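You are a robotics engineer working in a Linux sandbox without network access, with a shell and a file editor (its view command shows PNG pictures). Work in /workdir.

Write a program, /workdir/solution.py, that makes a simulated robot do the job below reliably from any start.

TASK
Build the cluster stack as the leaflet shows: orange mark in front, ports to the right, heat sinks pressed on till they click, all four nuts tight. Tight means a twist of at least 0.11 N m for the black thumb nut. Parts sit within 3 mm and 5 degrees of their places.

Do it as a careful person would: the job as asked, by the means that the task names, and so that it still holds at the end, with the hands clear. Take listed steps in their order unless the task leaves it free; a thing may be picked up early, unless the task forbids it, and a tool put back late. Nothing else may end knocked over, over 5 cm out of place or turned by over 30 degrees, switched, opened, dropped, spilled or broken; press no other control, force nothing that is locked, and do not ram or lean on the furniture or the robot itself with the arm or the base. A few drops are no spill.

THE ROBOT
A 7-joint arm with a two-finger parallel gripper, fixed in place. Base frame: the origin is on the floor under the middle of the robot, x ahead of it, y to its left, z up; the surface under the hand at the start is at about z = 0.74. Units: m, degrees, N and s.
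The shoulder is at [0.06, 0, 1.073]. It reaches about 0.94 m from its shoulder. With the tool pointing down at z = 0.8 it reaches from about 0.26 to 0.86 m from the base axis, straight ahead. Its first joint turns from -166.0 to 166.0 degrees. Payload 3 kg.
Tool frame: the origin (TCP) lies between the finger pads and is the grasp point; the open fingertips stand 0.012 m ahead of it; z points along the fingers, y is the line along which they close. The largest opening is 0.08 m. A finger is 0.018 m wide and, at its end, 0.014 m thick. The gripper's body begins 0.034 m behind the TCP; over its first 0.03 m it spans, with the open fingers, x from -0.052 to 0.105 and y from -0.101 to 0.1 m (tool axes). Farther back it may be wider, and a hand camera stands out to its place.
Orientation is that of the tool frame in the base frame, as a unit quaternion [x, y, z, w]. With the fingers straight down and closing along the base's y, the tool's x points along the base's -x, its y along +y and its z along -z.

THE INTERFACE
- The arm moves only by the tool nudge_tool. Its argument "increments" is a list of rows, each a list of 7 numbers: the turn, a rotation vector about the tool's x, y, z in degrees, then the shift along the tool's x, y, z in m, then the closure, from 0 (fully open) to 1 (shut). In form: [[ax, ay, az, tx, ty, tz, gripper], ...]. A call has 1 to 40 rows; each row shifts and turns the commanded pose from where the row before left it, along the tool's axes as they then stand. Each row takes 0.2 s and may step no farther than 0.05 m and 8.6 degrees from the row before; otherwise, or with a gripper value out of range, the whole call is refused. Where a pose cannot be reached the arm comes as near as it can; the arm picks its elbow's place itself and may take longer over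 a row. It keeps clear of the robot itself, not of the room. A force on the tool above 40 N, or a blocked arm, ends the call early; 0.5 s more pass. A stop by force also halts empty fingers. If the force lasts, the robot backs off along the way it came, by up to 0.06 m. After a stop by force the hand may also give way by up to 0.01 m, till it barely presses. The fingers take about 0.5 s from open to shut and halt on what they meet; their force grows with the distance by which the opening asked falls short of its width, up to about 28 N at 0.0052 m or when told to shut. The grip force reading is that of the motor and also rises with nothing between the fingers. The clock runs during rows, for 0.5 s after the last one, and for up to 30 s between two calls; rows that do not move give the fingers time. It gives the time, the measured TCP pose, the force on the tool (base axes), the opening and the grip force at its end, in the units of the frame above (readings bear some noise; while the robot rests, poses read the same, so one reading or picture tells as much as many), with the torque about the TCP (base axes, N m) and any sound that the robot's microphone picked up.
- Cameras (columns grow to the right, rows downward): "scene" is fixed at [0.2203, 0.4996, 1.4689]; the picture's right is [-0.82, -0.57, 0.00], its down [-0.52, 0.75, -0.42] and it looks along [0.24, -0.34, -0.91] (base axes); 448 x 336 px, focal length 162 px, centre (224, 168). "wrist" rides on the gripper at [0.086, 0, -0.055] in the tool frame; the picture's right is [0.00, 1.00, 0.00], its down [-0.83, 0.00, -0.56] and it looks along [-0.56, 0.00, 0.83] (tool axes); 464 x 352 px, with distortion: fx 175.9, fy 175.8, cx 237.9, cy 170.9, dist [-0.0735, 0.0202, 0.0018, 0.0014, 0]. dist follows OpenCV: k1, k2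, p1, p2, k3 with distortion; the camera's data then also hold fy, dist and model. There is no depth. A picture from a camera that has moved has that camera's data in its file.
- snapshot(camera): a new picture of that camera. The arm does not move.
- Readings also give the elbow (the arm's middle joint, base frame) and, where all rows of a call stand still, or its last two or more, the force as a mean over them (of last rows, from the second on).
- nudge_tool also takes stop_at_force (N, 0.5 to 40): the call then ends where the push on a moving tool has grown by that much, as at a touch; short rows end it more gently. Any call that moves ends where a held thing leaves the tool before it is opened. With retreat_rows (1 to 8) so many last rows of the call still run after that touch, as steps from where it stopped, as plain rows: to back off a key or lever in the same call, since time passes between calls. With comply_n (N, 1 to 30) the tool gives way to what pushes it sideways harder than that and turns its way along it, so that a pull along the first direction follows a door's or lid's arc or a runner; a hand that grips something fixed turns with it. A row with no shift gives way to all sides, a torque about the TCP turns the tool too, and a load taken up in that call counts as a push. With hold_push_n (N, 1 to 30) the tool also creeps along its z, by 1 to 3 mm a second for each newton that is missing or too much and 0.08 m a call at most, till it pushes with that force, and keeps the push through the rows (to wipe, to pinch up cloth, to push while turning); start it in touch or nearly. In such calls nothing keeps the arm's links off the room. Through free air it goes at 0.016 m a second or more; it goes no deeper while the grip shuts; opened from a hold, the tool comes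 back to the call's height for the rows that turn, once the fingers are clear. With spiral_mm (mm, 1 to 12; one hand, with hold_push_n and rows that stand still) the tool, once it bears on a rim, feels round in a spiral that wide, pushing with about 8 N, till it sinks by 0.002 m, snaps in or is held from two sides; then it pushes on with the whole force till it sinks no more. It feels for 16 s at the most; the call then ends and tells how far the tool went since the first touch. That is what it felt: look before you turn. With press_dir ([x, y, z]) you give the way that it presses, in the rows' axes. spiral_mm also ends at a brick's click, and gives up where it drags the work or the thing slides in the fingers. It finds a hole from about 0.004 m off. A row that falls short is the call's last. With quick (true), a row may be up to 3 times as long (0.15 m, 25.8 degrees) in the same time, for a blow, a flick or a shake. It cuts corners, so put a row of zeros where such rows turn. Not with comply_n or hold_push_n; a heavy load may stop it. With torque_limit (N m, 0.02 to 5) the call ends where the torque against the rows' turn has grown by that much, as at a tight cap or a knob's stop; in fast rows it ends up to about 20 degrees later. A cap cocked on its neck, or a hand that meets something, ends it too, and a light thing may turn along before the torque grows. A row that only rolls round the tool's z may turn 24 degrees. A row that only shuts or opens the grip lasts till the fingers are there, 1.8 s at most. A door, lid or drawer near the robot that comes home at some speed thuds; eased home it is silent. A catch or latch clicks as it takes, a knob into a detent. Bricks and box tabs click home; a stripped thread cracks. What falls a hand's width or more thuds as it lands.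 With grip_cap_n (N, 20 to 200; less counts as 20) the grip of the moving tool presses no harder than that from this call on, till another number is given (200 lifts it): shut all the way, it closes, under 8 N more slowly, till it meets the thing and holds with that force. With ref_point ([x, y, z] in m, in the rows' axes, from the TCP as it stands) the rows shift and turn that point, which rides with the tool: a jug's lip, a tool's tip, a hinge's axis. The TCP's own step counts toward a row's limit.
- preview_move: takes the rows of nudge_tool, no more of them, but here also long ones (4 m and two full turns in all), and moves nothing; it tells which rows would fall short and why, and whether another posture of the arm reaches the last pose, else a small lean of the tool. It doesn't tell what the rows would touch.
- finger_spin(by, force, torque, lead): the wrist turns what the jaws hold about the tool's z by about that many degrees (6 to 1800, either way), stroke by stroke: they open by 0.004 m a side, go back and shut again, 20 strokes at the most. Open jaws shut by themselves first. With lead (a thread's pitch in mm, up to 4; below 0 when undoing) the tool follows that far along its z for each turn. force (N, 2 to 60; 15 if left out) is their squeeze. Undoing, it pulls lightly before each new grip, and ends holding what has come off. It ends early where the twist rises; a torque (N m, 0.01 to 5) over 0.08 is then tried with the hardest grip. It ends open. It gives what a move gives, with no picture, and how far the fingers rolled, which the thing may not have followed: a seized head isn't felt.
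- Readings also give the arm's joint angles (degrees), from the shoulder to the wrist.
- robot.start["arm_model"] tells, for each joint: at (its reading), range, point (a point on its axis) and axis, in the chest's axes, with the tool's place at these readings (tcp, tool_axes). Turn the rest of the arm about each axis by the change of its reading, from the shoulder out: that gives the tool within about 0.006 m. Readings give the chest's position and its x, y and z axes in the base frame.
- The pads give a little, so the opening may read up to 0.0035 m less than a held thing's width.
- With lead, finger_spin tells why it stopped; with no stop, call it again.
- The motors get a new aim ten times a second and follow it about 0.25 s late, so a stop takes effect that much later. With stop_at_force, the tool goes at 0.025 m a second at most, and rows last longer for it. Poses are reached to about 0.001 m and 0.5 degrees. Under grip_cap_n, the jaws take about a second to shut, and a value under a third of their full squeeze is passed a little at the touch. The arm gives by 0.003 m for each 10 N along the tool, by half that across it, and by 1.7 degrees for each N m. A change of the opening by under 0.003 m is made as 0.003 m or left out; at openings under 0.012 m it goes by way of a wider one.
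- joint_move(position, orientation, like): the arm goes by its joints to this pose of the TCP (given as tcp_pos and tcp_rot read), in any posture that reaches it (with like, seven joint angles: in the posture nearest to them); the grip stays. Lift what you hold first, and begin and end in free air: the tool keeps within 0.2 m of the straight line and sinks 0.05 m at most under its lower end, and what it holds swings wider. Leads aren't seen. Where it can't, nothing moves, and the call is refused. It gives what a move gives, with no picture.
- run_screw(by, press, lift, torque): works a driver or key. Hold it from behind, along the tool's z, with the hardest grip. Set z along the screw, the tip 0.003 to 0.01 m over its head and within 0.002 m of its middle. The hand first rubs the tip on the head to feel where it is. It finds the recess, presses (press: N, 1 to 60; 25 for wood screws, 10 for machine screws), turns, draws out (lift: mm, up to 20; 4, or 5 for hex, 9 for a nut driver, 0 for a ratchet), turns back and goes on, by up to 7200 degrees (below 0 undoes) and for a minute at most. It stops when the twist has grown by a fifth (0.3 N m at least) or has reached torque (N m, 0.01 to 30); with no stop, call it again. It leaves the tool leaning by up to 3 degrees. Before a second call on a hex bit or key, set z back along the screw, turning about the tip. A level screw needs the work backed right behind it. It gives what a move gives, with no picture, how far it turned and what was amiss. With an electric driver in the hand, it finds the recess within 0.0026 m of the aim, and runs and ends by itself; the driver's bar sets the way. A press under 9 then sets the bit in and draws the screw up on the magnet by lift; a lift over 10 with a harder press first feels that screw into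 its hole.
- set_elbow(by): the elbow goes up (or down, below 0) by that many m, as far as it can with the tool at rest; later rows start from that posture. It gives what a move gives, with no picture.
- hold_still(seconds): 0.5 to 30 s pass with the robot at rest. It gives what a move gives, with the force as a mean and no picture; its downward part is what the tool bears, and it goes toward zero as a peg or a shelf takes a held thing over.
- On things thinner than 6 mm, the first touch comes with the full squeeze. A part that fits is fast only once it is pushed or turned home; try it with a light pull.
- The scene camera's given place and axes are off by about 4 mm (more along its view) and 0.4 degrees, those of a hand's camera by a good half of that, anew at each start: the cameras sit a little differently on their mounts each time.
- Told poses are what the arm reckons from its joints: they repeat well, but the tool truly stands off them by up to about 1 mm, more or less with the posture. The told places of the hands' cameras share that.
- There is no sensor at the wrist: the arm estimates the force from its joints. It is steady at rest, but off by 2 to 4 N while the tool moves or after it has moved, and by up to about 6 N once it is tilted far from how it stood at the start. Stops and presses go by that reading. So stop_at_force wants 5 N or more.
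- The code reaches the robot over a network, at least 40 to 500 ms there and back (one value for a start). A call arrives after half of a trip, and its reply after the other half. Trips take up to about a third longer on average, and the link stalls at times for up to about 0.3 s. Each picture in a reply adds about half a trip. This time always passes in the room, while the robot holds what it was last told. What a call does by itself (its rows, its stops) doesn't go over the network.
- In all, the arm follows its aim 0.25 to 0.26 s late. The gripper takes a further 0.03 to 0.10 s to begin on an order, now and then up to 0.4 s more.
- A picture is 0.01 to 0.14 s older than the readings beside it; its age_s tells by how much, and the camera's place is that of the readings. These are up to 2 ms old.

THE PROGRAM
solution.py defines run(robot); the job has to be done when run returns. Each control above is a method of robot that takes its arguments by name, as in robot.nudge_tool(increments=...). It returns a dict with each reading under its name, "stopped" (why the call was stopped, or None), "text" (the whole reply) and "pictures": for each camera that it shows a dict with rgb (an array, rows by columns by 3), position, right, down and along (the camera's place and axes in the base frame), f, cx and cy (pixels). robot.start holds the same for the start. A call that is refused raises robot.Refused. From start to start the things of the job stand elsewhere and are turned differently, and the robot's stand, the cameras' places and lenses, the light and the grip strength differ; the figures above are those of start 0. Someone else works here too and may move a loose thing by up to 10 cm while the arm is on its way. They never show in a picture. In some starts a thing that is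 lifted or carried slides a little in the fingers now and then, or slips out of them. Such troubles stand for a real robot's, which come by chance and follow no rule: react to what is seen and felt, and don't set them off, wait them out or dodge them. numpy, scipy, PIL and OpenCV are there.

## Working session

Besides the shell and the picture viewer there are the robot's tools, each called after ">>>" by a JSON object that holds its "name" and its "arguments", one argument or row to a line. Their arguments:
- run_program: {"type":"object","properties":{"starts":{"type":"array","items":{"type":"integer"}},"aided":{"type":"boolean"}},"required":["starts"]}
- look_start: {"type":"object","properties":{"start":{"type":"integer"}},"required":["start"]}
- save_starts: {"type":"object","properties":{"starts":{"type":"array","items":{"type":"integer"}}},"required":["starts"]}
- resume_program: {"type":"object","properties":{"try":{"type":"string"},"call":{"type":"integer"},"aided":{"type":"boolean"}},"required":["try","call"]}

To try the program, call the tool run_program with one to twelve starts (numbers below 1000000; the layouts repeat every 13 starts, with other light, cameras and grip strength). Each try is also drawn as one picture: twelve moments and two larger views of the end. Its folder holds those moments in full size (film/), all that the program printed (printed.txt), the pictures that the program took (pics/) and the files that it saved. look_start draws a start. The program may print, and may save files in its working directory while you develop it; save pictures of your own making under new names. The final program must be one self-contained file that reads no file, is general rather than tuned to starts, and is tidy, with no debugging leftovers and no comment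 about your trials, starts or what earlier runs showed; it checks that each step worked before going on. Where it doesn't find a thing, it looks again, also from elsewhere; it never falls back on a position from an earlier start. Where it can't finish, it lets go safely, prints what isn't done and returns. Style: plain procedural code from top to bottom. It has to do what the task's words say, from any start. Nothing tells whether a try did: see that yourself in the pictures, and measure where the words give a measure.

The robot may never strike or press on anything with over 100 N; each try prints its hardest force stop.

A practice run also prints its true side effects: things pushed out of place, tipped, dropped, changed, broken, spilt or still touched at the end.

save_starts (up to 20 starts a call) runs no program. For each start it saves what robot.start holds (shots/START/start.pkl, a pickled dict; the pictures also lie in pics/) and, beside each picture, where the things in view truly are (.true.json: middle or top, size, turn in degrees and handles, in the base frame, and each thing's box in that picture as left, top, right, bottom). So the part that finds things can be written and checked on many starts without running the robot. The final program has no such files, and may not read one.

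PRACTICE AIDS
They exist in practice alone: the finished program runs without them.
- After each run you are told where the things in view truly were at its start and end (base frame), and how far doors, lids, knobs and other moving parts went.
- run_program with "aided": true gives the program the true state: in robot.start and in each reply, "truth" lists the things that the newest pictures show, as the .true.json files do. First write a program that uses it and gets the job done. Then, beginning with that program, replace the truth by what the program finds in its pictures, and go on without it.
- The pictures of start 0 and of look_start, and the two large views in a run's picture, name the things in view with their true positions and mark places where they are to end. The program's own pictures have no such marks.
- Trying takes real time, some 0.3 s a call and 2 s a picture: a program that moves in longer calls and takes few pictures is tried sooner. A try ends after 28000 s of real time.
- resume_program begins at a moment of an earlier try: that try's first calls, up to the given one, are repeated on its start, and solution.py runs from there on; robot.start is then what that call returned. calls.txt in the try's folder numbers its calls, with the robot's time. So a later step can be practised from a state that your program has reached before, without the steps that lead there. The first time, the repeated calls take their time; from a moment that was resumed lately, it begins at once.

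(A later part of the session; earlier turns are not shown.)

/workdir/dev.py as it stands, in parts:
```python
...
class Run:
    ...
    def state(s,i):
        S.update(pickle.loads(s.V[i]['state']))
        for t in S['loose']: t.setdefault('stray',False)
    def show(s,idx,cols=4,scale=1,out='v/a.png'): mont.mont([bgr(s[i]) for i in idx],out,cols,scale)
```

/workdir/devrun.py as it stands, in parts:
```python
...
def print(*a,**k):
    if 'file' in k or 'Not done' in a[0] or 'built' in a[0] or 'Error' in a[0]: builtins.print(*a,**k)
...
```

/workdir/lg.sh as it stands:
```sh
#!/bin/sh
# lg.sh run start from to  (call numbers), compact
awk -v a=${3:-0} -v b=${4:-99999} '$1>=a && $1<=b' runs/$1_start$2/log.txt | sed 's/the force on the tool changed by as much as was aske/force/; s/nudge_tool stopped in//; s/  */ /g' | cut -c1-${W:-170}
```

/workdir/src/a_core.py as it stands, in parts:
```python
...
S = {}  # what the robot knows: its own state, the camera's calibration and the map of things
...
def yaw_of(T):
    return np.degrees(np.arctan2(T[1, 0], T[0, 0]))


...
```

```bash
cd /workdir && cat src/g_map.py; cat dev.py
```

```text
# ---------------------------------------------------------------- keeping the map true

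def at_bearing(angle, radius, z):
    return np.array([SHOULDER[0] + radius * np.cos(np.radians(angle)), radius * np.sin(np.radians(angle)), z])


def middle_of(thing):
    hull = MODELS[thing["kind"]]["hull"]
    return carry(thing["pose"], [0, 0, hull[:, 2].max() / 2])


def calibrate(base):
    """Pictures of the base from all sides tell where it stands and how the camera sits on the hand."""
    S["base"], S["lens_shift"], views = base, np.eye(4), []
    target, points = base["pose"][:3, 3] + 30 * UP, hull_of(everything())
    for turn, tip in ((-80, 0), (0, 0), (0, -28), (0, 15), (80, -25), (80, 0), (160, 0)):
        yaw = bearing(target) + turn
        T = tool_pose((0, 0, 0), yaw, pose(yaw=yaw)[:3, 1] * -tip)
        poses = (shifted(T, target - carry(T @ S["mount"], [0, 0, distance])) for distance in (175, 190, 220))
        T = next((T for T in poses if reach_left(T) > 5 and room(T, points) > 14), None)
        if T is not None:
            go(T)
            views.append(look())
    T, _ = fit_edges(views, MODELS["base"], base["pose"], [5, 5, 5, 0, 0, 5], (), (10, 8, 6, 4, 3, 2, 2, 1.5), True)
    T[2, 3] -= np.clip(T[2, 3] - S["table"], -2, 2)
    T, support = fit_edges(views, MODELS["base"], T, [5, 5, 0, 0, 0, 5], (), (3, 2, 1.5, 1.5), True)
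    if len(views) < 4 or support < 0.75:
        S["base"], S["lens_shift"] = None, np.eye(4)
        return False
    base["pose"], S["table"] = T, T[2, 3]
    return True


def look_from(places):
    """Pictures straight down from places given as bearing, radius and height above the table."""
    views = []
    for angle, radius, height in places:
        go(tool_pose(at_bearing(angle, radius, S["table"] + height), angle))
        views.append(look())
    return views


def find_base():
    """Looks round from high up, then more closely at each thing that may be the base."""
    for angles in ((-35, 0, 35, 70), (55, 20, -15), (-70, -35, 0, 35, 70, 105)):
        S["loose"] = []
        far = look_from((angle, 460, 300) for angle in angles)
        white_balance(far)
        for guess in detect(far, "base", (300, 0), 750, [])[:3]:
            at = guess["pose"][:3, 3]
            if wood_round(far, at, 95) < 0.5:
                continue
            radius = np.clip(norm(at[:2] - SHOULDER[:2]) - 50, 400, 620)
            near = look_from((bearing(at) + aside, radius, 230) for aside in (14, 0, -14))
            S["loose"] = detect(far + near, "leaflet", at, 400, [])[:1]
            S["loose"] += detect(far + near, "tray", at, 600, S["loose"])[:1]
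            if any(base["score"] > 0.55 and calibrate(base) for base in detect(near, "base", at, 130, S["loose"])[:1]):
                return
    raise Mishap("the base was not found")


def loose(kind):
    return [thing for thing in S["loose"] if thing["kind"] == kind]


def refresh(views, kinds, middle, half):
    """Brings the map up to date for some kinds of things that stand upright within a square."""
    for kind in kinds:
        old = [thing for thing in loose(kind) if not thing["stray"]]
        forget(old)
        others = everything()
        left = SOUGHT[kind][0] - sum(thing["kind"] == kind for thing in [*others, S["held"] or S["base"]])
        new = detect(views, kind, middle, half, others) if left > 0 else []
        new = [thing for thing in new if on_desk(middle_of(thing), -150)][:left + (kind in SMALL)]
        for thing in old:
            at = middle_of(thing)
            same = [other for other in new if norm(middle_of(other) - at) < (14 if kind in SMALL else 1e9)]
            for other in same:
                other["failures"] = thing["failures"]
            blockers = blockers_of(others, 1.5)
            in_view = sum(in_sight(view, [at + 12 * UP], blockers)[0] for view in views) >= min(2, len(views))
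            gone = np.abs(at[:2] - middle[:2]).max() < half and in_view
            if not same and not (gone and colour_score(views, kind, thing["pose"], blockers) < 0.55):
                new.append(thing)
        S["loose"] += new


def survey(span):
    """Looks over the desk to either side of the base and maps what lies there. Returns the pictures."""
    middle, views = bearing(S["base"]["pose"][:3, 3]), []
    for radius, way in ((450, 1), (610, -1), (770, 1)):
        for aside in way * np.linspace(-span, span, round(span / 85) + 1):
            T = viewpoint(at_bearing(middle + np.degrees(aside / max(radius, 600)), radius, S["table"]), 30, 0, 190)
            if T is not None:
                go(T)
                views.append(look())
    centre = at_bearing(middle, 640, S["table"])
    track_stack(best_views(views, S["base"]["pose"][:3, 3] + 12 * UP), 2)
    refresh(views, [*FLAT, *([] if loose("rest") else ["rest"]), *SMALL], centre, span + 150)
    plan, cells = plan_view(views, centre, span + 150, 0, 5)
    S["covered"] = cells[plan[..., WOOD] < 0.4][:, :2]
    if S["desk"] is None:
        sure = hull_of([thing for thing in everything() if thing["kind"] not in SMALL or thing["score"] > 1.6])
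        S["desk"] = cv2.convexHull(np.float32(sure[sure[:, 2] < S["table"] + 30, :2]))
    return views


def fit_stack(views):
    base = S["base"]
    blockers = blockers_of([thing for thing in everything(but=base) if thing["kind"] not in ("leaflet", "tray")], 1)
    return fit_edges(views, MODELS["base"], base["pose"], [3, 3, 0.3, 0, 0, 3], blockers, (6, 4, 3, 2, 1.5))


def base_shift(T):
    """How far the rods would be from where the map has them if the base stood at T."""
    rods = np.column_stack([RODS, np.zeros(4)])
    return norm(carry(T, rods) - carry(S["base"]["pose"], rods)).max()


def track_stack(views, error=0.0):
    """Measures the base again, from views that may err by so much. Returns False if it is not about where it was;
    then the map has the best new guess."""
    T, support = fit_stack(views)
    if support > 0.62 and base_shift(T) > error:
        S["base"]["pose"] = T
    if support > 0.62 or (support > 0.45 and base_shift(T) < 1.5):
        return True
    for guess in detect(views, "base", S["base"]["pose"][:3, 3], 160, [])[:1]:
        S["base"]["pose"] = guess["pose"]
    return False


def sight_stack():
    for height in (95, 170, 95, 240, 95):
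        views = look_round(S["base"]["pose"][:3, 3] + 25 * UP, 45, height)
        if track_stack(views) and height < 100:
            return views
    raise Mishap("the base is not to be seen")


# How far a held part is likely to be off, along and about the tool's axes.
SLIDES = {"green": [1, 1, 1, 2, 3, 2], "blue": [1, 1, 1, 2, 3, 2], "cover": [1, 1, 1, 2, 3, 2],
          "sink": [0.7, 0.5, 1.5, 0, 2, 1], "spacer": [0.4, 0.5, 2, 0, 1, 0], "nut": [0.4, 0.5, 2, 0, 1, 0]}


def track_grip(views):
    """Measures whether the held part has slid in the fingers."""
    held = S["held"]
    kind, grip = held["kind"], FINGERS_DOWN @ held["grip"]
    views = [make_view_in_hand(view) for view in views]
    T, support = fit_edges(views, MODELS[kind], grip, SLIDES[kind])
    if support < 0.75 and tilt_of(grip) < 45:
        starts = [nudged(grip, np.array([x, 0, -z, 0, pitch, 0]))
                  for x, z, pitch in grid((0, -3, 3), (0, 3, 6), (0, -10, 10))]
        if kind in FLAT:
            starts = [*starts[::4], fit_colours(views[-1:], kind, grip, [5, 3, 5, 8, 10, 8], (), 12)[0]]
        wide = [2, 0.5, 2, 0, 6, 0] if kind in SMALL else [3, 3, 3, 6, 6, 6]
        other, better = max((fit_edges(views, MODELS[kind], start, wide) for start in starts), key=lambda fit: fit[1])
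        if better > max(support + 0.15, 0.7):
            T, support = other, better
    hull = MODELS[kind]["hull"]
    moved = norm(carry(T, hull) - carry(grip, hull)).max()
    if support > 0.5 and tilt_of(grip) < 45 and (moved > 0.5 or not held["seen"]):
        held.update(grip=inv(FINGERS_DOWN) @ T, seen=support > 0.65)
    return moved, support


def make_view_in_hand(view):
    """The same picture as if the hand hung at the origin."""
    view = dict(view, told=FINGERS_DOWN @ inv(view["tool"]) @ view["told"], tool=FINGERS_DOWN, held=[])
    view.pop("colours", None)
    return view


def near_stack(at, distance):
    return norm(at[:2] - S["base"]["pose"][:2, 3]) < distance


def look_at(at, radius, height):
    """Pictures of a place; where they show the base well, it is measured again, too."""
    views = look_round(at, radius, height)
    if near_stack(at, 200):
        T, support = fit_stack(views)
        if support > 0.7 and base_shift(T) > (1 if near_stack(at, 50) else 2.5):
            S["base"]["pose"] = T
    return views


def locate(thing):
    """Looks closely at a part and at what lies round it. Returns the part as it is now."""
    kind, at, failures = thing["kind"], middle_of(thing), thing["failures"] + 1
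    views = look_at(at, *((40, 90) if kind in FLAT else (14, 70)))
    forget([thing] * thing["stray"])
    refresh(views, [kind] * (kind in FLAT) + list(SMALL), at, 110)
    near = sorted((other for other in loose(kind) if norm(middle_of(other) - at) < 30 or kind in FLAT),
                  key=lambda other: norm(middle_of(other) - at))[:1]
    forget(near)
    free = [2, 2, 2, 3, 3, 3] if kind in FLAT else [2, 2, 0.7, 0, 0, 3 * (kind == "sink")]
    fits = [fit_edges(views, MODELS[kind], one["pose"], free, blockers_of(everything()), (3, 2, 1.5)) for one in near]
    found = [dict(one, pose=T) for one, (T, support) in zip(near, fits) if support >= 0.68]
    if not found:
        heights = np.arange(6, 100, 8)
        heights = heights[np.abs(heights + S["table"] - at[2]) < 25]
        found = detect_strays(views, kind, at, 70 if kind in FLAT else 45, heights, everything())
    S["loose"] += [dict(one, failures=failures) for one in (found or near * (failures < 2))[:1]]
    need(found, "it is not to be seen where it was")
    return S["loose"][-1]


def find_astray():
    """Looks for the part that has left the hand, in ever wider circles round that place."""
    kind, at = S["astray"]["kind"], middle_of(S["astray"])
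    on_stack, views, found = near_stack(at, 110), [], []
    places = [(np.array([*at[:2], S["table"] + 10]), 45, 110, 110), (np.array([*at[:2], S["table"]]), 90, 190, 260)]
    if on_stack:
        places[0] = (S["base"]["pose"][:3, 3] + 25 * UP, 45, 110, 140)
    for middle, radius, height, half in places:
        views += look_at(middle, radius, height)
        found = detect_strays(views, kind, middle, half, range(6, 96 if on_stack else 40, 8), everything())
        if found and found[0]["score"] > 0.6:
            break
    S["loose"] += found[:1]
    S["astray"] = None


def search(kind):
    """Looks over the whole desk for a part of a kind that the map lacks."""
    for span in (330, 520):
        views = survey(span)
        if not loose(kind):
            strays = detect_strays(views, kind, S["base"]["pose"][:3, 3], span, (6, 14, 30, 54), everything())
            S["loose"] += [thing for thing in strays if on_desk(middle_of(thing), -120)][:1 if kind in FLAT else 3]
        if loose(kind):
            return
    raise Mishap("none is to be seen")
import pickle,glob,mont,time
exec(''.join(open(f).read() for f in sorted(glob.glob('/workdir/src/[a-y]_*.py'))))
np.set_printoptions(precision=2,suppress=True,linewidth=200)
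def oldview(p):
    t=p['tcp']; T=np.eye(4); T[:3,:3]=Rotation.from_quat(t['tcp_rot']).as_matrix(); T[:3,3]=1000*np.array(t['tcp_pos'])
    v=make_view(p,T,t['width']*1000); v['truth']=p.get('truth'); v['tag']=p.get('tag'); return v
def draw(view,items,s=3,blockers=(),crop=None):
    im=cv2.resize(np.uint8(255*(view['rgb'][:,:,::-1]/255)**0.8),None,fx=s,fy=s,interpolation=cv2.INTER_CUBIC)
    allp=[]
    for model,T in items:
        rows,px,n=probes(view,model,T,blockers)
        if not len(rows): continue
        off,cl=find_edges(view,rows,px,n,2); allp.append(px)
        for p,o,c in zip(px,off,cl):
            cv2.circle(im,tuple(np.int32(((p+.5)*s-.5)*16)),20,(0,255,255) if c>.3 and abs(o)<.8 else (0,0,255),-1,cv2.LINE_AA,4)
    if crop and allp:
        c=np.vstack(allp); c=((c.min(0)+c.max(0))/2+.5)*s
        im=cv2.getRectSubPix(im,(crop,crop),(float(round(c[0]))-.5,float(round(c[1]))-.5))
    return im
def lensinfo(): return np.r_[S['lens_shift'][:3,3],turn_of(S['lens_shift'])]
def load(run):
    d=glob.glob('/workdir/runs/%03d_*'%run)[0] if isinstance(run,int) else run
    V=pickle.load(open(d+'/views.pkl','rb'))
    for v in V: v['rgb']=np.float32(v['rgb'] if v['rgb'].ndim==3 else cv2.imdecode(v['rgb'],1)); v.setdefault('held',[])
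    S['lens_shift']=V[-1]['lens']; return V
def resid(views,model,T,blockers=()):
    o=[];c=[]
    for v in views:
        rows,px,n=probes(v,model,T,blockers)
        if len(rows): a,b=find_edges(v,rows,px,n,1.5); o.append(a); c.append(b*rows[:,13])
    o=np.concatenate(o);c=np.concatenate(c); return np.sqrt(np.sum(c*np.minimum(o*o,.5))/c.sum()),np.sum(c*o)/c.sum()
def ortho(v,T,z,w,h,s=8):
    g=grid(np.arange(h/2,-h/2,-1/s),np.arange(-w/2,w/2,1/s))[:,::-1]
    px=project(v,carry(T,np.c_[g,np.full(len(g),z)]))
    im=sample(v['rgb'],px,cv2.INTER_CUBIC).reshape(int(h*s),int(w*s),3)
    return np.uint8(255*(np.clip(im[:,:,::-1],0,255)/255)**.8).copy()
def survey_data(L):
    d=glob.glob('/workdir/runs/02[12]_start%d'%(13+L))[0]; V=load(d); tr,B=pickle.load(open(d+'/truth.pkl','rb')); return V,tr,B
def bgr(v): return np.uint8(v['rgb'][:,:,::-1])
NAMES={'base':'cluster base','green':'green node board','blue':'blue node board','cover':'vented cover','spacer':'white spacer','sink':'clip-on heat sink','nut':'black thumb nut'}
def truths(L):
    import maps
    V,tr,B=survey_data(L); out=[]
    for t in tr+maps.things(L):
        if not any(u['name']==t['name'] and norm(np.array(u['centre'])-t['centre'])<.006 for u in out): out.append(t)
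    return out
def tposes(tr,kind):
    return [pose([t['centre'][0]*1000,t['centre'][1]*1000,t['foot_top_z'][0]*1000],t['yaw']) for t in tr if t['name']==NAMES.get(kind,kind)]
def mosaic(V,mid,half,z,cell):
    st=np.arange(half,-half,-cell); g=grid(mid[0]+st,mid[1]+st,[z]); A=0;W=1e-9
    for v in V:
        px=project(v,g); w=(worth(v,g)*sample(colours(v),px)[:,-1]/255.*((g-eye(v)[:3,3])@eye(v)[:3,2]>20))[:,None]**2
        A=A+sample(v['rgb'],px)*w; W=W+w
    return np.uint8((A/W).reshape(len(st),len(st),3)[:,:,::-1]).copy()
def drawmap(V,things,mid,half=450,cell=2,z=750):
    im=mosaic(V,mid,half,z,cell)
    for t in things:
        h=carry(t['pose'],MODELS[t['kind']]['hull']); h=h[h[:,2]<790]
        c=cv2.convexHull(np.int32(np.c_[mid[1]+half-h[:,1],mid[0]+half-h[:,0]]/cell)); cv2.polylines(im,[c],True,(255,0,255),1)
    return im

class Run:
    def __init__(s,n,start=None):
        s.d=sorted(glob.glob('/workdir/runs/%03d_start%s'%(n,'*' if start is None else start)))[0]; s.V=[]
        if glob.glob(s.d+'/views.pkl'): s.V=pickle.load(open(s.d+'/views.pkl','rb')); return
        f=open(s.d+'/views.pk2','rb')
        try:
            while 1: s.V.append(pickle.load(f))
        except Exception: pass
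    def __getitem__(s,i):
        if isinstance(i,slice): return [s[k] for k in range(*i.indices(len(s.V)))]
        v=dict(s.V[i]); v['rgb']=np.float32(cv2.imdecode(v['rgb'],1)); v['n']=i; return v
    def state(s,i):
        S.update(pickle.loads(s.V[i]['state']))
        for t in S['loose']: t.setdefault('stray',False)
    def show(s,idx,cols=4,scale=1,out='v/a.png'): mont.mont([bgr(s[i]) for i in idx],out,cols,scale)
```

```bash
cd /workdir && for s in 43 44 46 47 48 49 52 55; do echo "== $s"; grep -E "MISHAP|INJECT|drag|end real|held thing" runs/028_start$s/log.txt | sed 's/  */ /g' | cut -c1-130 ; done | head -190
```

```text
== 43
 110 216 INJECT sink 11/14 at [662.9 111.3 831.7] from stack 8
 112 219 MISHAP it slipped out of the fingers v51
 160 305 ! nudge_tool stopped in row 5: the held thing left the tool; the commanded pose is F [0.2, 0.1, -2.0] w 0.0 at [672.4 174
 160 307 MISHAP it slipped out of the fingers v66
 174 331 MISHAP it is not on its seat v72
 286 530 INJECT spacer 9/11 at [657.6 137.8 862.8] from stack 35
 288 533 MISHAP it slipped out of the fingers v116
 308 574 MISHAP it is not on its seat v125
 315 596 MISHAP it is not to be seen where it was v128
 394 752 INJECT blue 1/13 at [ 905.6 -132.1 801. ] from stack 338
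 396 755 MISHAP it slipped out of the fingers v157
 410 784 MISHAP it is not on its seat v163
 417 798 drag v166 blue [925.9 -84.3 755.8] y102.8 t13.2 s1.91
 417 798 MISHAP the hand can't get at it v166
 424 813 drag v169 blue [926. -84.3 755.8] y102.9 t13.2 s1.90
 424 813 MISHAP the hand can't get at it v169
 431 829 drag v172 blue [926.1 -84.3 756. ] y102.8 t13.3 s1.91
 431 829 MISHAP the hand can't get at it v172
 438 845 drag v175 blue [926.1 -84.3 756. ] y102.8 t13.3 s1.91
 438 845 MISHAP the hand can't get at it v175
 445 861 drag v178 blue [926.1 -84.3 755.9] y102.8 t13.3 s1.90
 445 861 MISHAP the hand can't get at it v178
 452 877 drag v181 blue [926. -84.3 755.9] y102.8 t13.3 s1.91
 452 877 MISHAP the hand can't get at it v181
 459 893 drag v184 blue [926. -84.3 756. ] y102.8 t13.3 s1.90
 459 893 MISHAP the hand can't get at it v184
 466 909 drag v187 blue [926. -84.3 756. ] y102.8 t13.3 s1.91
 466 909 MISHAP the hand can't get at it v187
 468 916 end real 740 cpu 90 mem 193
== 44
 76 142 INJECT green 7/11 at [726.6 253.2 853.2] from stack 66
 78 144 MISHAP it slipped out of the fingers v36
 93 167 MISHAP it is not on its seat v42
 109 204 MISHAP the fingers did not close on it v48
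 127 239 MISHAP the fingers did not close on it v54
 144 279 MISHAP the fingers did not close on it v60
 164 313 MISHAP the fingers did not close on it v66
 172 326 drag v69 STRAY green [628.6 242.6 756.9] y56.7 t18.3 s0.84 |true d[ 2.6 5.7 -12.7] t160 y57.0
 173 326 plan_drag -> [-11.4 -42.5 0. ] [623.2 236.1 769. ] lean 30
 204 397 MISHAP something is in the way of the fingers v77
 266 510 MISHAP it lies badly in the hand v102
 405 744 MISHAP no grasp leads to its seat v152
 535 961 MISHAP no grasp leads to its seat v201
 537 964 end real 832 cpu 127 mem 205
== 46
 331 665 INJECT blue 1/2 at [392. 328.8 851.4] from stack 37
 333 668 MISHAP it slipped out of the fingers v136
 502 1002 INJECT spacer 8/25 at [599.5 462.4 806.6] from stack 247
 504 1005 MISHAP it slipped out of the fingers v200
 518 1034 MISHAP it is not on its seat v206
 593 1179 INJECT cover 11/15 at [447.7 337.1 846.6] from stack 50
 595 1182 MISHAP it slipped out of the fingers v235
 609 1209 MISHAP it is not on its seat v241
 616 1225 drag v244 cover [459.8 386.6 740.5] y137.4 t0.1 s1.99
 616 1225 plan_drag -> [31.1 31.1 0. ] [459.8 386.6 756.6] lean 0
 674 1348 INJECT nut 3/12 at [508.2 220.2 806.9] from stack 122
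 676 1351 MISHAP it slipped out of the fingers v264
 696 1395 MISHAP it is not on its seat v273
 752 1518 INJECT nut 1/2 at [457.7 284.5 843.5] from stack 46
 754 1521 MISHAP it slipped out of the fingers v295
 840 1717 MISHAP it is not on its seat v330
 911 1865 MISHAP none is to be seen v365
 982 2021 MISHAP none is to be seen v400
1059 2205 MISHAP it is not to be seen where it was v438
1130 2356 MISHAP none is to be seen v473
1201 2512 MISHAP none is to be seen v508
1272 2668 MISHAP none is to be seen v543
1343 2826 MISHAP none is to be seen v578
1414 2983 MISHAP none is to be seen v613
1485 3139 MISHAP none is to be seen v648
1487 3155 end real 2399 cpu 282 mem 330
== 47
 76 172 INJECT green 2/16 at [747.7 191.3 791.9] from stack 276
 78 175 MISHAP it slipped out of the fingers v37
 93 208 MISHAP it is not on its seat v43
 245 506 INJECT spacer odd at [419.8 364.4 860. ] from stack 98
 247 510 MISHAP it slipped out of the fingers v101
 262 540 MISHAP it is not on its seat v107
 340 702 INJECT spacer 1/2 at [450.8 303.2 855.2] from stack 43
 342 705 MISHAP it slipped out of the fingers v137
 403 831 INJECT blue 8/15 at [486.8 404.6 841.9] from stack 104
 405 834 MISHAP it slipped out of the fingers v162
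 419 864 MISHAP it is not on its seat v168
 472 973 INJECT sink odd at [652.9 211.4 860. ] from stack 182
 474 976 MISHAP it slipped out of the fingers v189
 490 1011 MISHAP it is not on its seat v195
 688 1406 INJECT spacer 12/14 at [449.4 303.6 862.9] from stack 45
 690 1409 MISHAP it slipped out of the fingers v269
 746 1522 INJECT cover 1/2 at [494.9 300.6 838. ] from stack 1
 748 1526 MISHAP it slipped out of the fingers v292
 833 1715 MISHAP it is not to be seen where it was v326
 881 1830 MISHAP the fingers did not close on it v343
 898 1870 MISHAP the fingers did not close on it v348
 916 1914 MISHAP the fingers did not close on it v354
 940 1977 MISHAP the fingers did not close on it v362
 961 2016 INJECT nut odd at [624.7 166.8 860. ] from stack 187
 963 2020 MISHAP it slipped out of the fingers v369
 977 2051 MISHAP it is not on its seat v375
1039 2184 MISHAP the fingers did not close on it v399
1168 2464 MISHAP no grasp leads to its seat v447
1231 2598 MISHAP it lies badly in the hand v474
1367 2891 MISHAP no grasp leads to its seat v523
1369 2895 end real 2386 cpu 197 mem 196
== 48
 102 176 INJECT green 21/26 at [447.7 462.9 857.8] from stack 51
 104 178 MISHAP it slipped out of the fingers v47
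 119 201 MISHAP it is not on its seat v53
 265 419 INJECT spacer 5/12 at [396.9 563.2 847.9] from stack 65
 267 422 MISHAP it slipped out of the fingers v109
 281 444 MISHAP it is not on its seat v115
 302 483 ! nudge_tool stopped in row 19: the held thing left the tool; the commanded pose is F [-1.4, 2.5, -1.4] w 0.0 at [571.4 2
 302 488 MISHAP it slipped out of the fingers v122
 316 513 MISHAP it is not on its seat v128
 339 543 ! nudge_tool stopped in row 7: the held thing left the tool; the commanded pose is F [-2.7, 0.0, -0.9] w 0.0 at [548.7 31
 339 545 MISHAP it slipped out of the fingers v136
 355 572 MISHAP it is not on its seat v142
 491 799 INJECT blue 1/2 at [424.1 478.9 854.9] from stack 36
 493 801 MISHAP it slipped out of the fingers v196
 522 844 INJECT sink 1/2 at [440.5 519.9 821.2] from stack 8
 524 846 MISHAP it slipped out of the fingers v208
 735 1158 INJECT cover 4/11 at [372. 614.4 820.5] from stack 121
 737 1161 MISHAP it slipped out of the fingers v286
 751 1184 MISHAP it is not on its seat v292
 832 1320 INJECT nut 10/12 at [434.3 556.8 853.7] from stack 44
 834 1322 MISHAP it slipped out of the fingers v325
 861 1363 INJECT nut odd at [466.3 362.1 860. ] from stack 153
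 863 1366 MISHAP it slipped out of the fingers v335
 877 1391 MISHAP it is not on its seat v341
 985 1583 MISHAP it is not on its seat v384
1003 1620 MISHAP the fingers did not close on it v391
1012 1635 drag v394 STRAY nut [463.1 475.1 783.7] y55.3 t90.0 s1.03 |true d[-17.2 -3.6 38.3] t0 y138.0
1013 1635 plan_drag -> [ 38.1 -22. 0. ] [469.3 479.6 804.3] lean 15
1034 1705 drag v399 STRAY nut [462.1 464.6 767.7] y-174.3 t92.1 s0.89 |true d[-14.5 6.1 54.5] t0 y138.0
1035 1705 plan_drag -> [ 42.5 -11.4 0. ] [466.6 469.9 788.2] lean 15
1068 1796 MISHAP the fingers did not close on it v407
1076 1809 drag v410 STRAY nut [464.5 475.3 785.3] y56.9 t90.0 s0.99 |true d[-18.5 -3.9 36.7] t0 y137.0
1077 1809 plan_drag -> [ 38.1 -22. 0. ] [470.6 479.9 805.9] lean 15
1095 1874 drag v414 STRAY nut [461.5 476.3 777.8] y62.8 t90.0 s1.03 |true d[-15.1 -5.2 44.2] t0 y137.0
1096 1874 plan_drag -> [ 38.1 -22. 0. ] [470.1 481.2 797.2] lean 30
1126 1959 MISHAP the fingers did not close on it v422
1145 2016 MISHAP the fingers did not close on it v428
1153 2030 drag v431 STRAY nut [470.8 497.3 789.2] y68.2 t90.0 s1.02 |true d[-25.9 -25.4 32.8] t0 y136.0
1154 2030 plan_drag -> [ 42.5 -11.4 0. ] [477.1 498.2 808.6] lean 30
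1174 2096 MISHAP it is not to be seen where it was v436
1340 2369 MISHAP no grasp leads to its seat v503
1360 2405 MISHAP it slipped out of the fingers v511
1363 2409 end real 2313 cpu 368 mem 234
== 49
 99 173 INJECT green 0/2 at [360. 450. 852.4] from stack 37
 101 175 MISHAP it slipped out of the fingers v45
 221 353 INJECT spacer 3/10 at [292.5 470.6 833. ] from stack 97
 223 355 MISHAP it slipped out of the fingers v89
 237 378 MISHAP it is not on its seat v95
 270 437 MISHAP the arm does not get where it is sent v107
 279 446 MISHAP the arm was stopped on its way v110
 281 448 MISHAP the arm was stopped on its way v110
 283 451 MISHAP the arm was stopped on its way v110
 285 453 MISHAP the arm was stopped on its way v110
 287 456 MISHAP the arm was stopped on its way v110
 289 458 MISHAP the arm was stopped on its way v110
 291 460 MISHAP the arm was stopped on its way v110
 293 462 end real 382 cpu 43 mem 190
== 52
 79 163 INJECT green 27/28 at [325.9 459.3 856.5] from stack 37
 81 166 MISHAP it slipped out of the fingers v38
 109 216 INJECT sink odd at [527. 398. 860.] from stack 185
 111 219 MISHAP it slipped out of the fingers v48
 125 248 MISHAP it is not on its seat v54
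 258 496 INJECT spacer 9/11 at [383.1 403.8 862.7] from stack 45
 260 499 MISHAP it slipped out of the fingers v105
 321 606 ! nudge_tool stopped in row 6: the held thing left the tool; the commanded pose is F [-0.2, 1.9, 0.4] w 0.0 at [405.9 589
 321 608 MISHAP it slipped out of the fingers v130
 335 636 MISHAP it is not on its seat v136
 450 835 INJECT spacer 8/11 at [281.9 476.8 862.8] from stack 80
 452 838 MISHAP it slipped out of the fingers v179
 468 866 MISHAP it is not on its seat v185
 476 886 MISHAP it is not to be seen where it was v188
 697 1291 INJECT cover 14/15 at [344.1 426.5 846.9] from stack 0
 699 1294 MISHAP it slipped out of the fingers v280
 733 1356 MISHAP it is not on its seat v291
 892 1694 end real 1540 cpu 75 mem 199
== 55
 99 172 INJECT green 1/2 at [735.5 50.1 846. ] from stack 37
 101 175 MISHAP it slipped out of the fingers v44
 118 202 MISHAP it is not to be seen where it was v50
 139 240 MISHAP the fingers did not close on it v57
 159 270 MISHAP the fingers did not close on it v63
 179 300 MISHAP the fingers did not close on it v69
 198 330 MISHAP the fingers did not close on it v75
```

```bash
cd /workdir && W=210 sh lg.sh 028 49 221 300 | cut -c1-230
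```

```text
 221 353 INJECT spacer 3/10 at [292.5 470.6 833. ] from stack 97
 223 355 MISHAP it slipped out of the fingers v89
 223 355 recover v89 
 225 358 install v89 spacer [-39. 22. 23.6] real 304
 231 368 fit_stack -> v91 n3 [0.3 0. 0.1] y0.2 t0.0 0.85
 231 368 fit_seated -> v91 spacer None 0.58
 231 368 find_astray v92 STRAY spacer [304.9 451.6 821.4] y-6.9 t1.3 s2.00 |true d[ 33.1 -6.8 -57.4] t0 y160.0
 237 378 fit_stack -> v94 n3 [-0.1 0.1 0. ] y-0.0 t0.0 0.87
 237 378 detect_strays -> v92-94 STRAY spacer [288.4 463.5 746. ] y40.9 t90.0 s1.50 |true d[ 0.3 -0.7 -0. ] t90 y130.0
 237 378 find_astray -> STRAY spacer [288.4 463.5 746. ] y40.9 t90.0 s1.50 |true d[ 0.3 -0.7 -0. ] t90 y130.0
 237 378 MISHAP it is not on its seat v95
 237 378 recover v95 
 238 385 install v95 spacer [-39. 22. 23.6] real 326
 244 395 fit_stack -> v97 n3 [0.1 0.3 0.3] y0.1 t0.0 0.69
 244 395 detect_strays -> v95-97 STRAY spacer [288.6 464.2 746.4] y41.2 t90.0 s1.70 |true d[ 0.2 -1.5 -0.4] t90 y130.0
 244 395 locate -> STRAY spacer [288.6 464.2 746.4] y41.2 t90.0 s1.70 |true d[ 0.2 -1.5 -0.4] t90 y130.0
 245 395 preview every row is in reach
 245 395 plan_grasp -> grasp w12 slant40 lean50 lead7.5 r0 k-22 gap3.7 reach324 c12.2
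 255 414 grip v101 moved 0.15 sup 0.75 [ 8. 0. 24.5] lean 40.0
 255 414 put_aside v102 
 256 414 preview every row is in reach
 259 420 ! row 12: the force on the tool changed by as much as was ask F [-0.6, -2.2, -0.6] w 0.0106 at [197.7 542.8 769.6] q7 53.5 Tz 0.05 0.07
 262 426 ! nudge_tool None REACH F [0.4, -0.4, 0.6] w 0.0186 at [183.8 471.4 819.7] q7 72.3 Tz -0.08 0.06
 264 429 ! nudge_tool None REACH F [-0.5, -0.8, 1.4] w 0.0186 at [182.4 465.3 819.1] q7 87.7 Tz 0.06 0.06
 266 431 ! nudge_tool None REACH F [0.5, -1.9, 0.2] w 0.0186 at [180.6 461.7 819.5] q7 114.5 Tz 0.06 0.06
 267 433 fit_stack -> v105 n3 [-0.3 -1.3 0. ] y-0.3 t0.0 0.65
 267 433 locate -> spacer [177.8 454.7 740.1] y0.0 t0.0 s1.87
 267 433 plan_grasp -> grasp w12 slant0 lean0 lead7.5 r0 k0 gap14.1 reach322 c0.0
 269 436 ! nudge_tool None REACH F [-0.9, -1.0, -0.1] w 0.0218 at [179.7 460. 818.4] q7 117.1 Tz 0.05 0.05
 270 437 MISHAP the arm does not get where it is sent v107
 270 437 recover v107 
 271 437 ! nudge_tool None REACH F [-0.1, -1.1, -0.8] w 0.0218 at [179.6 456.7 832.2] q7 117.3 Tz 0.05 0.02
 271 438 install v107 spacer [-39. 22. 23.6] real 366
 272 438 ! nudge_tool None REACH F [-1.1, -0.6, 0.3] w 0.0218 at [181.4 457.7 830.5] q7 113.9 Tz 0.02 0.1
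 274 440 ! nudge_tool None REACH F [-0.2, -0.9, 0.4] w 0.0218 at [182.2 459.3 829.8] q7 116.6 Tz 0.1 0.04
 276 441 ! nudge_tool None REACH F [0.5, -1.4, 0.8] w 0.0218 at [183.8 458.9 827.8] q7 119.8 Tz 0.04 0.15
 277 442 fit_stack -> v109 n3 [ 0.7 -1.9 0. ] y0.8 t0.0 0.74
 277 442 locate -> spacer [204.1 487.7 740.2] y0.0 t0.0 s1.90
 277 442 plan_grasp -> grasp w12 slant0 lean0 lead7.5 r0 k0 gap14.2 reach285 c0.0
 279 445 ! nudge_tool None REACH F [-0.4, -1.6, 2.1] w 0.0218 at [184.8 459.3 827. ] q7 119.7 Tz 0.16 0.13
 279 446 MISHAP the arm was stopped on its way v110
 279 446 recover v110 
 280 446 ! nudge_tool None REACH F [-0.5, -1.5, 0.1] w 0.0218 at [184.2 456.6 840.2] q7 119.5 Tz 0.13 -0.11
 280 447 install v110 spacer [-39. 22. 23.6] real 374
 281 447 ! nudge_tool None REACH F [0.4, -0.9, -0.5] w 0.0218 at [187.4 460.2 839.9] q7 118.0 Tz -0.11 0.08
 281 448 MISHAP the arm was stopped on its way v110
 281 448 recover v110 
 282 448 ! nudge_tool None REACH F [-0.3, -0.9, 0.3] w 0.0218 at [187.2 456.9 850. ] q7 117.8 Tz 0.08 0.03
 282 450 install v110 spacer [-39. 22. 23.6] real 375
 283 450 ! nudge_tool None REACH F [0.0, -1.7, -0.3] w 0.0218 at [191.4 461.9 848.7] q7 117.7 Tz 0.03 0.08
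 283 451 MISHAP the arm was stopped on its way v110
 283 451 recover v110 
 284 451 ! nudge_tool None REACH F [-0.3, -1.7, 1.2] w 0.0218 at [191. 460.5 857.7] q7 118.0 Tz 0.08 -0.08
 284 452 install v110 spacer [-39. 22. 23.6] real 376
 285 452 ! nudge_tool None REACH F [-0.9, -1.9, -0.5] w 0.0218 at [195.3 465. 855.9] q7 114.6 Tz -0.08 0.02
 285 453 MISHAP the arm was stopped on its way v110
 285 453 recover v110 
 286 453 ! nudge_tool None REACH F [-1.3, -1.6, 1.4] w 0.0218 at [194.3 462.2 864.6] q7 114.9 Tz 0.02 -0.04
 286 454 install v110 spacer [-39. 22. 23.6] real 377
 287 454 ! nudge_tool None REACH F [-0.8, -1.7, 1.2] w 0.0218 at [196. 464.4 863.4] q7 113.8 Tz -0.04 0.04
 287 456 MISHAP the arm was stopped on its way v110
 287 456 recover v110 
 288 456 ! nudge_tool None REACH F [-0.5, -1.4, -0.4] w 0.0218 at [195.7 461.8 872.3] q7 113.6 Tz 0.04 -0.02
 288 457 install v110 spacer [-39. 22. 23.6] real 379
 289 457 ! nudge_tool None REACH F [-0.5, -1.6, 0.1] w 0.0218 at [197.5 464.2 871.2] q7 112.2 Tz -0.02 0.06
 289 458 MISHAP the arm was stopped on its way v110
 289 458 recover v110 
 290 458 ! nudge_tool None REACH F [-1.1, -2.0, -0.8] w 0.0218 at [196.5 461.1 879. ] q7 112.0 Tz 0.06 -0.01
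 290 459 install v110 spacer [-39. 22. 23.6] real 380
 291 459 ! nudge_tool None REACH F [-0.2, -1.8, -1.3] w 0.0218 at [198.2 462.7 878.9] q7 110.4 Tz -0.01 0.09
 291 460 MISHAP the arm was stopped on its way v110
 291 460 recover v110 
 292 460 ! nudge_tool None REACH F [-0.4, -1.5, 0.9] w 0.0218 at [197.2 459.9 888.3] q7 110.6 Tz 0.09 0.0
 293 461 ! nudge_tool None REACH F [0.2, -0.3, 0.0] w 0.0218 at [197.2 458.9 893.3] q7 110.6 Tz 0.0 -0.07
 293 462 end real 382 cpu 43 mem 190
```

```bash
cd /workdir && W=190 sh lg.sh 028 55 99 330 | grep -v fit_stack | head -70
```

```text
 99 172 INJECT green 1/2 at [735.5 50.1 846. ] from stack 37
 101 175 MISHAP it slipped out of the fingers v44
 101 175 recover v44 
 103 178 install v44 green [ 0. 0. 22.] real 149
 110 189 fit_seated -> v46 green [ 0.3 -0.4 0.3] y-0.3 t0.3 0.94
 111 189 preview every row is in reach
 112 189 preview every row is in reach
 112 189 install v47 sink [-8. -2. 24.] real 162
 118 202 detect_strays -> v47-49 
 118 202 MISHAP it is not to be seen where it was v50
 118 202 recover v50 
 119 212 install v50 sink [-8. -2. 24.] real 185
 125 222 locate -> sink [ 851.9 -248.6 740.2] y13.3 t0.0 s1.68
 129 222 plan_grasp -> grasp w27 slant15 lean15 lead9.0 r0 k-33 gap15.0 reach14 c7.8
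 139 240 MISHAP the fingers did not close on it v57
 139 240 recover v57 
 141 243 install v57 sink [-8. -2. 24.] real 208
 147 253 locate -> sink [ 851.6 -248.7 740.4] y13.0 t0.0 s1.67
 151 253 plan_grasp -> grasp w27 slant15 lean15 lead9.0 r0 k-33 gap15.0 reach15 c7.8
 159 270 MISHAP the fingers did not close on it v63
 159 270 recover v63 
 161 273 install v63 sink [-8. -2. 24.] real 229
 167 283 locate -> sink [ 851.7 -249.1 740.4] y12.9 t0.0 s1.68
 171 283 plan_grasp -> grasp w27 slant15 lean15 lead9.0 r0 k-33 gap15.0 reach14 c7.8
 179 300 MISHAP the fingers did not close on it v69
 179 300 recover v69 
 181 302 install v69 sink [-8. -2. 24.] real 251
 187 313 locate -> sink [ 851.6 -249.6 740.3] y12.2 t0.0 s1.68
 190 313 plan_grasp -> grasp w27 slant15 lean15 lead9.0 r0 k-33 gap15.0 reach14 c7.8
 198 330 MISHAP the fingers did not close on it v75
 198 330 recover v75 
 200 332 install v75 sink [-8. -2. 24.] real 272
 206 343 locate -> sink [ 851.8 -249.6 740.3] y11.7 t0.0 s1.66
 207 343 plan_grasp -> grasp w27 slant15 lean15 lead9.0 r0 k-33 gap15.0 reach14 c7.7
 215 361 MISHAP the fingers did not close on it v81
 215 361 recover v81 
 217 363 install v81 sink [-8. -2. 24.] real 292
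 223 374 locate -> sink [ 851.7 -249.9 740.1] y11.5 t0.0 s1.68
 226 374 plan_grasp -> grasp w27 slant15 lean15 lead9.0 r0 k-33 gap15.0 reach14 c7.8
 234 390 MISHAP the fingers did not close on it v87
 234 390 recover v87 
 236 393 install v87 sink [-8. -2. 24.] real 313
 242 404 locate -> sink [ 851.4 -250.1 740.3] y11.3 t0.0 s1.68
 245 404 plan_grasp -> grasp w27 slant15 lean15 lead9.0 r0 k-33 gap15.0 reach14 c7.8
 253 421 MISHAP the fingers did not close on it v93
 253 421 recover v93 
 255 423 install v93 sink [-8. -2. 24.] real 334
 261 434 locate -> sink [ 851.5 -249.8 740. ] y11.1 t0.0 s1.68
 264 434 plan_grasp -> grasp w27 slant15 lean15 lead9.0 r0 k-33 gap15.0 reach14 c7.8
 272 451 MISHAP the fingers did not close on it v99
 272 451 recover v99 
 274 454 install v99 sink [-8. -2. 24.] real 353
 280 465 locate -> sink [ 851.6 -249.6 740.5] y10.9 t0.0 s1.68
 283 465 plan_grasp -> grasp w27 slant15 lean15 lead9.0 r0 k-33 gap15.0 reach14 c7.8
 295 483 MISHAP the fingers did not close on it v107
 295 483 recover v107 
 298 487 end real 375 cpu 49 mem 203
```

```bash
cd /workdir && ls runs/028_start49; sed -n 255,266p runs/028_start49/calls.txt | cut -c1-400
```

```text
calls.txt
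film
film.png
log.txt
pics
printed.txt
solution.py
views.pk2
255 414.5 s snapshot
256 414.7 s preview_move
257 419.7 s nudge_tool
258 419.8 s snapshot
259 423.2 s nudge_tool
260 424.5 s nudge_tool
261 426.1 s nudge_tool
262 429.0 s nudge_tool
263 429.1 s snapshot
264 430.7 s nudge_tool
265 430.8 s snapshot
266 432.8 s nudge_tool
```

```bash
cd /workdir && cat > q.py <<'E'
from dev import *
r=Run(28,55); r.state(47)
for t in S['loose']: print(t['kind'],t['pose'][:3,3],yaw_of(t['pose']),t['score'])
print(S['base']['pose'][:3,3],yaw_of(S['base']['pose']))
print([ (t['name'],t['centre'],t['yaw']) for t in r.V[48]['truth'] if 'sink' in t['name']])
r.show([47,48,49,54,55,56],3,1)
E
python3 q.py
```

```text
leaflet [994.13  95.17 740.  ] -94.5258313352521 0.908163098171705
tray [ 320.71 -238.34  740.  ] 0.9958338247436325 0.5288041422887791
blue [ 741.35 -164.31  740.37] -112.97363219159885 1.9062124299873964
cover [894.   -43.29 755.78] 101.68746313251432 1.9693458122023113
rest [895.3  -40.56 740.  ] 101.85605255650036 0.7708448184355415
sink [ 851.85 -248.65  740.  ] 13.281779916077205 1.7925141276431469
sink [ 796.47 -111.54  740.  ] 59.88020660969212 1.7351946377538527
nut [ 652.77 -213.39  740.  ] 0.0 1.7783993202723631
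nut [ 745.26 -227.56  740.  ] 0.0 1.6803493290680604
nut [636.06 -31.67 740.  ] 0.0 1.6085569851197232
nut [ 704.45 -133.23  740.  ] 0.0 1.5425980188907824
spacer [ 620.21 -108.61  740.  ] 0.0 1.8424509404476774
spacer [652.08 -94.57 740.  ] 0.0 1.8315765337295127
spacer [621.53 233.83 740.  ] 0.0 1.8308120552934755
spacer [652.   256.56 740.  ] 0.0 1.8087470790988704
spacer [665.   151.37 740.  ] 0.0 1.7873557238972066
spacer [840.99 184.5  740.  ] 0.0 1.7721825031776757
spacer [863.36 218.01 740.  ] 0.0 1.72963766238269
spacer [576.31  49.13 740.  ] 0.0 1.700251581660541
[726.9   13.63 739.94] 78.4987662890089
[('clip-on heat sink', [0.803, -0.041, 0.747], -126.0), ('clip-on heat sink', [0.852, -0.249, 0.747], 103.0)]
```

```bash
cd /workdir && for f in runs/02[5678]_start*/log.txt; do awk -v f=$f '/plan_grasp -> grasp/ {g=$0; n=NR} /MISHAP the fingers did not close|MISHAP something is in the way/ { if (g!="") {print f, "FAIL", g; g=""}} /grip v.*moved/ { if (g!="") {print f,"ok",g; g=""} }' $f; done | sed 's/  */ /g; s/runs\///; s/\/log.txt//' | awk '{ $3="";$4="";$5="";$6="";$7=""; print}' | grep -vE " k0 .* slant0 |slant0 lean0 .* k0" | grep -E "k-?[1-9]|FAIL|slant[2-9][0-9]" | sed 's/  */ /g' | awk '{k=$1" "$2" "$3" "$4" "$5" "$6" "$7" "$8; c[k]++} END{for(k in c) print k,c[k]}' | sort -k3,3 -k2,2 | head -90
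```

```text
028_start48 FAIL w11 slant90 lean55 lead8.0 r0 k0 1
027_start40 ok w12 slant40 lean50 lead7.5 r0 k0 1
027_start40 ok w12 slant65 lean25 lead7.5 r0 k-12 1
027_start40 ok w12 slant65 lean25 lead7.5 r0 k0 2
027_start41 ok w12 slant65 lean25 lead7.5 r0 k0 1
027_start41 ok w12 slant65 lean25 lead7.5 r0 k12 1
027_start51 ok w12 slant65 lean25 lead7.5 r0 k0 3
027_start51 ok w12 slant65 lean25 lead7.5 r0 k12 1
028_start43 ok w12 slant40 lean50 lead7.5 r0 k12 1
028_start46 ok w12 slant65 lean25 lead7.5 r0 k0 1
028_start47 ok w12 slant65 lean25 lead7.5 r0 k0 1
028_start48 ok w12 slant35 lean35 lead7.5 r0 k0 1
028_start48 ok w12 slant65 lean25 lead7.5 r0 k0 2
028_start49 ok w12 slant40 lean50 lead7.5 r0 k-22 1
028_start52 ok w12 slant65 lean25 lead7.5 r0 k0 1
028_start47 FAIL w18 slant55 lean35 lead10.5 r0 k33 1
028_start47 FAIL w18 slant55 lean35 lead8.0 r0 k33 2
028_start47 FAIL w18 slant65 lean33 lead10.5 r0 k33 1
028_start47 FAIL w18 slant80 lean38 lead8.0 r0 k-33 1
028_start48 FAIL w18 slant45 lean45 lead8.0 r0 k33 1
028_start48 FAIL w18 slant60 lean31 lead12.5 r0 k33 1
028_start48 FAIL w18 slant65 lean22 lead10.5 r0 k12 1
028_start44 FAIL w21 slant5 lean34 lead11.0 r-13 k0 1
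028_start46 ok w21 slant30 lean5 lead11.0 r0 k0 1
028_start48 ok w22 slant90 lean25 lead8.0 r0 k0 1
026_start38 FAIL w27 slant100 lean30 lead13.0 r0 k12 1
026_start38 FAIL w27 slant100 lean30 lead7.0 r0 k0 1
026_start38 FAIL w27 slant100 lean32 lead7.0 r0 k0 1
026_start38 FAIL w27 slant100 lean32 lead7.0 r0 k33 1
026_start38 FAIL w27 slant80 lean54 lead13.0 r0 k33 1
028_start55 FAIL w27 slant15 lean15 lead9.0 r0 k-33 9
026_start37 ok w27 slant155 lean25 lead7.0 r0 k12 1
026_start37 ok w27 slant5 lean5 lead7.0 r0 k12 1
026_start37 ok w27 slant60 lean30 lead7.0 r0 k0 1
026_start37 ok w27 slant60 lean30 lead7.0 r0 k12 1
027_start40 ok w27 slant60 lean30 lead7.0 r0 k0 1
027_start45 ok w27 slant60 lean30 lead7.0 r0 k0 1
027_start51 ok w27 slant80 lean10 lead7.0 r0 k0 1
028_start47 ok w27 slant70 lean20 lead7.0 r0 k0 1
026_start38 ok w30 slant35 lean7 lead7.5 r0 k0 1
027_start51 ok w30 slant35 lean7 lead7.5 r0 k0 1
028_start49 ok w30 slant35 lean25 lead9.0 r0 k0 1
027_start40 FAIL w58 slant0 lean0 lead6.5 r0 k22 1
028_start44 FAIL w58 slant160 lean31 lead7.0 r0 k0 1
028_start44 FAIL w58 slant164 lean32 lead7.0 r-13 k0 1
028_start44 FAIL w58 slant168 lean31 lead7.0 r-7 k0 1
028_start44 FAIL w58 slant170 lean33 lead10.0 r0 k0 1
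027_start40 ok w58 slant0 lean0 lead6.5 r0 k12 1
028_start43 ok w58 slant20 lean21 lead7.0 r13 k0 1
```

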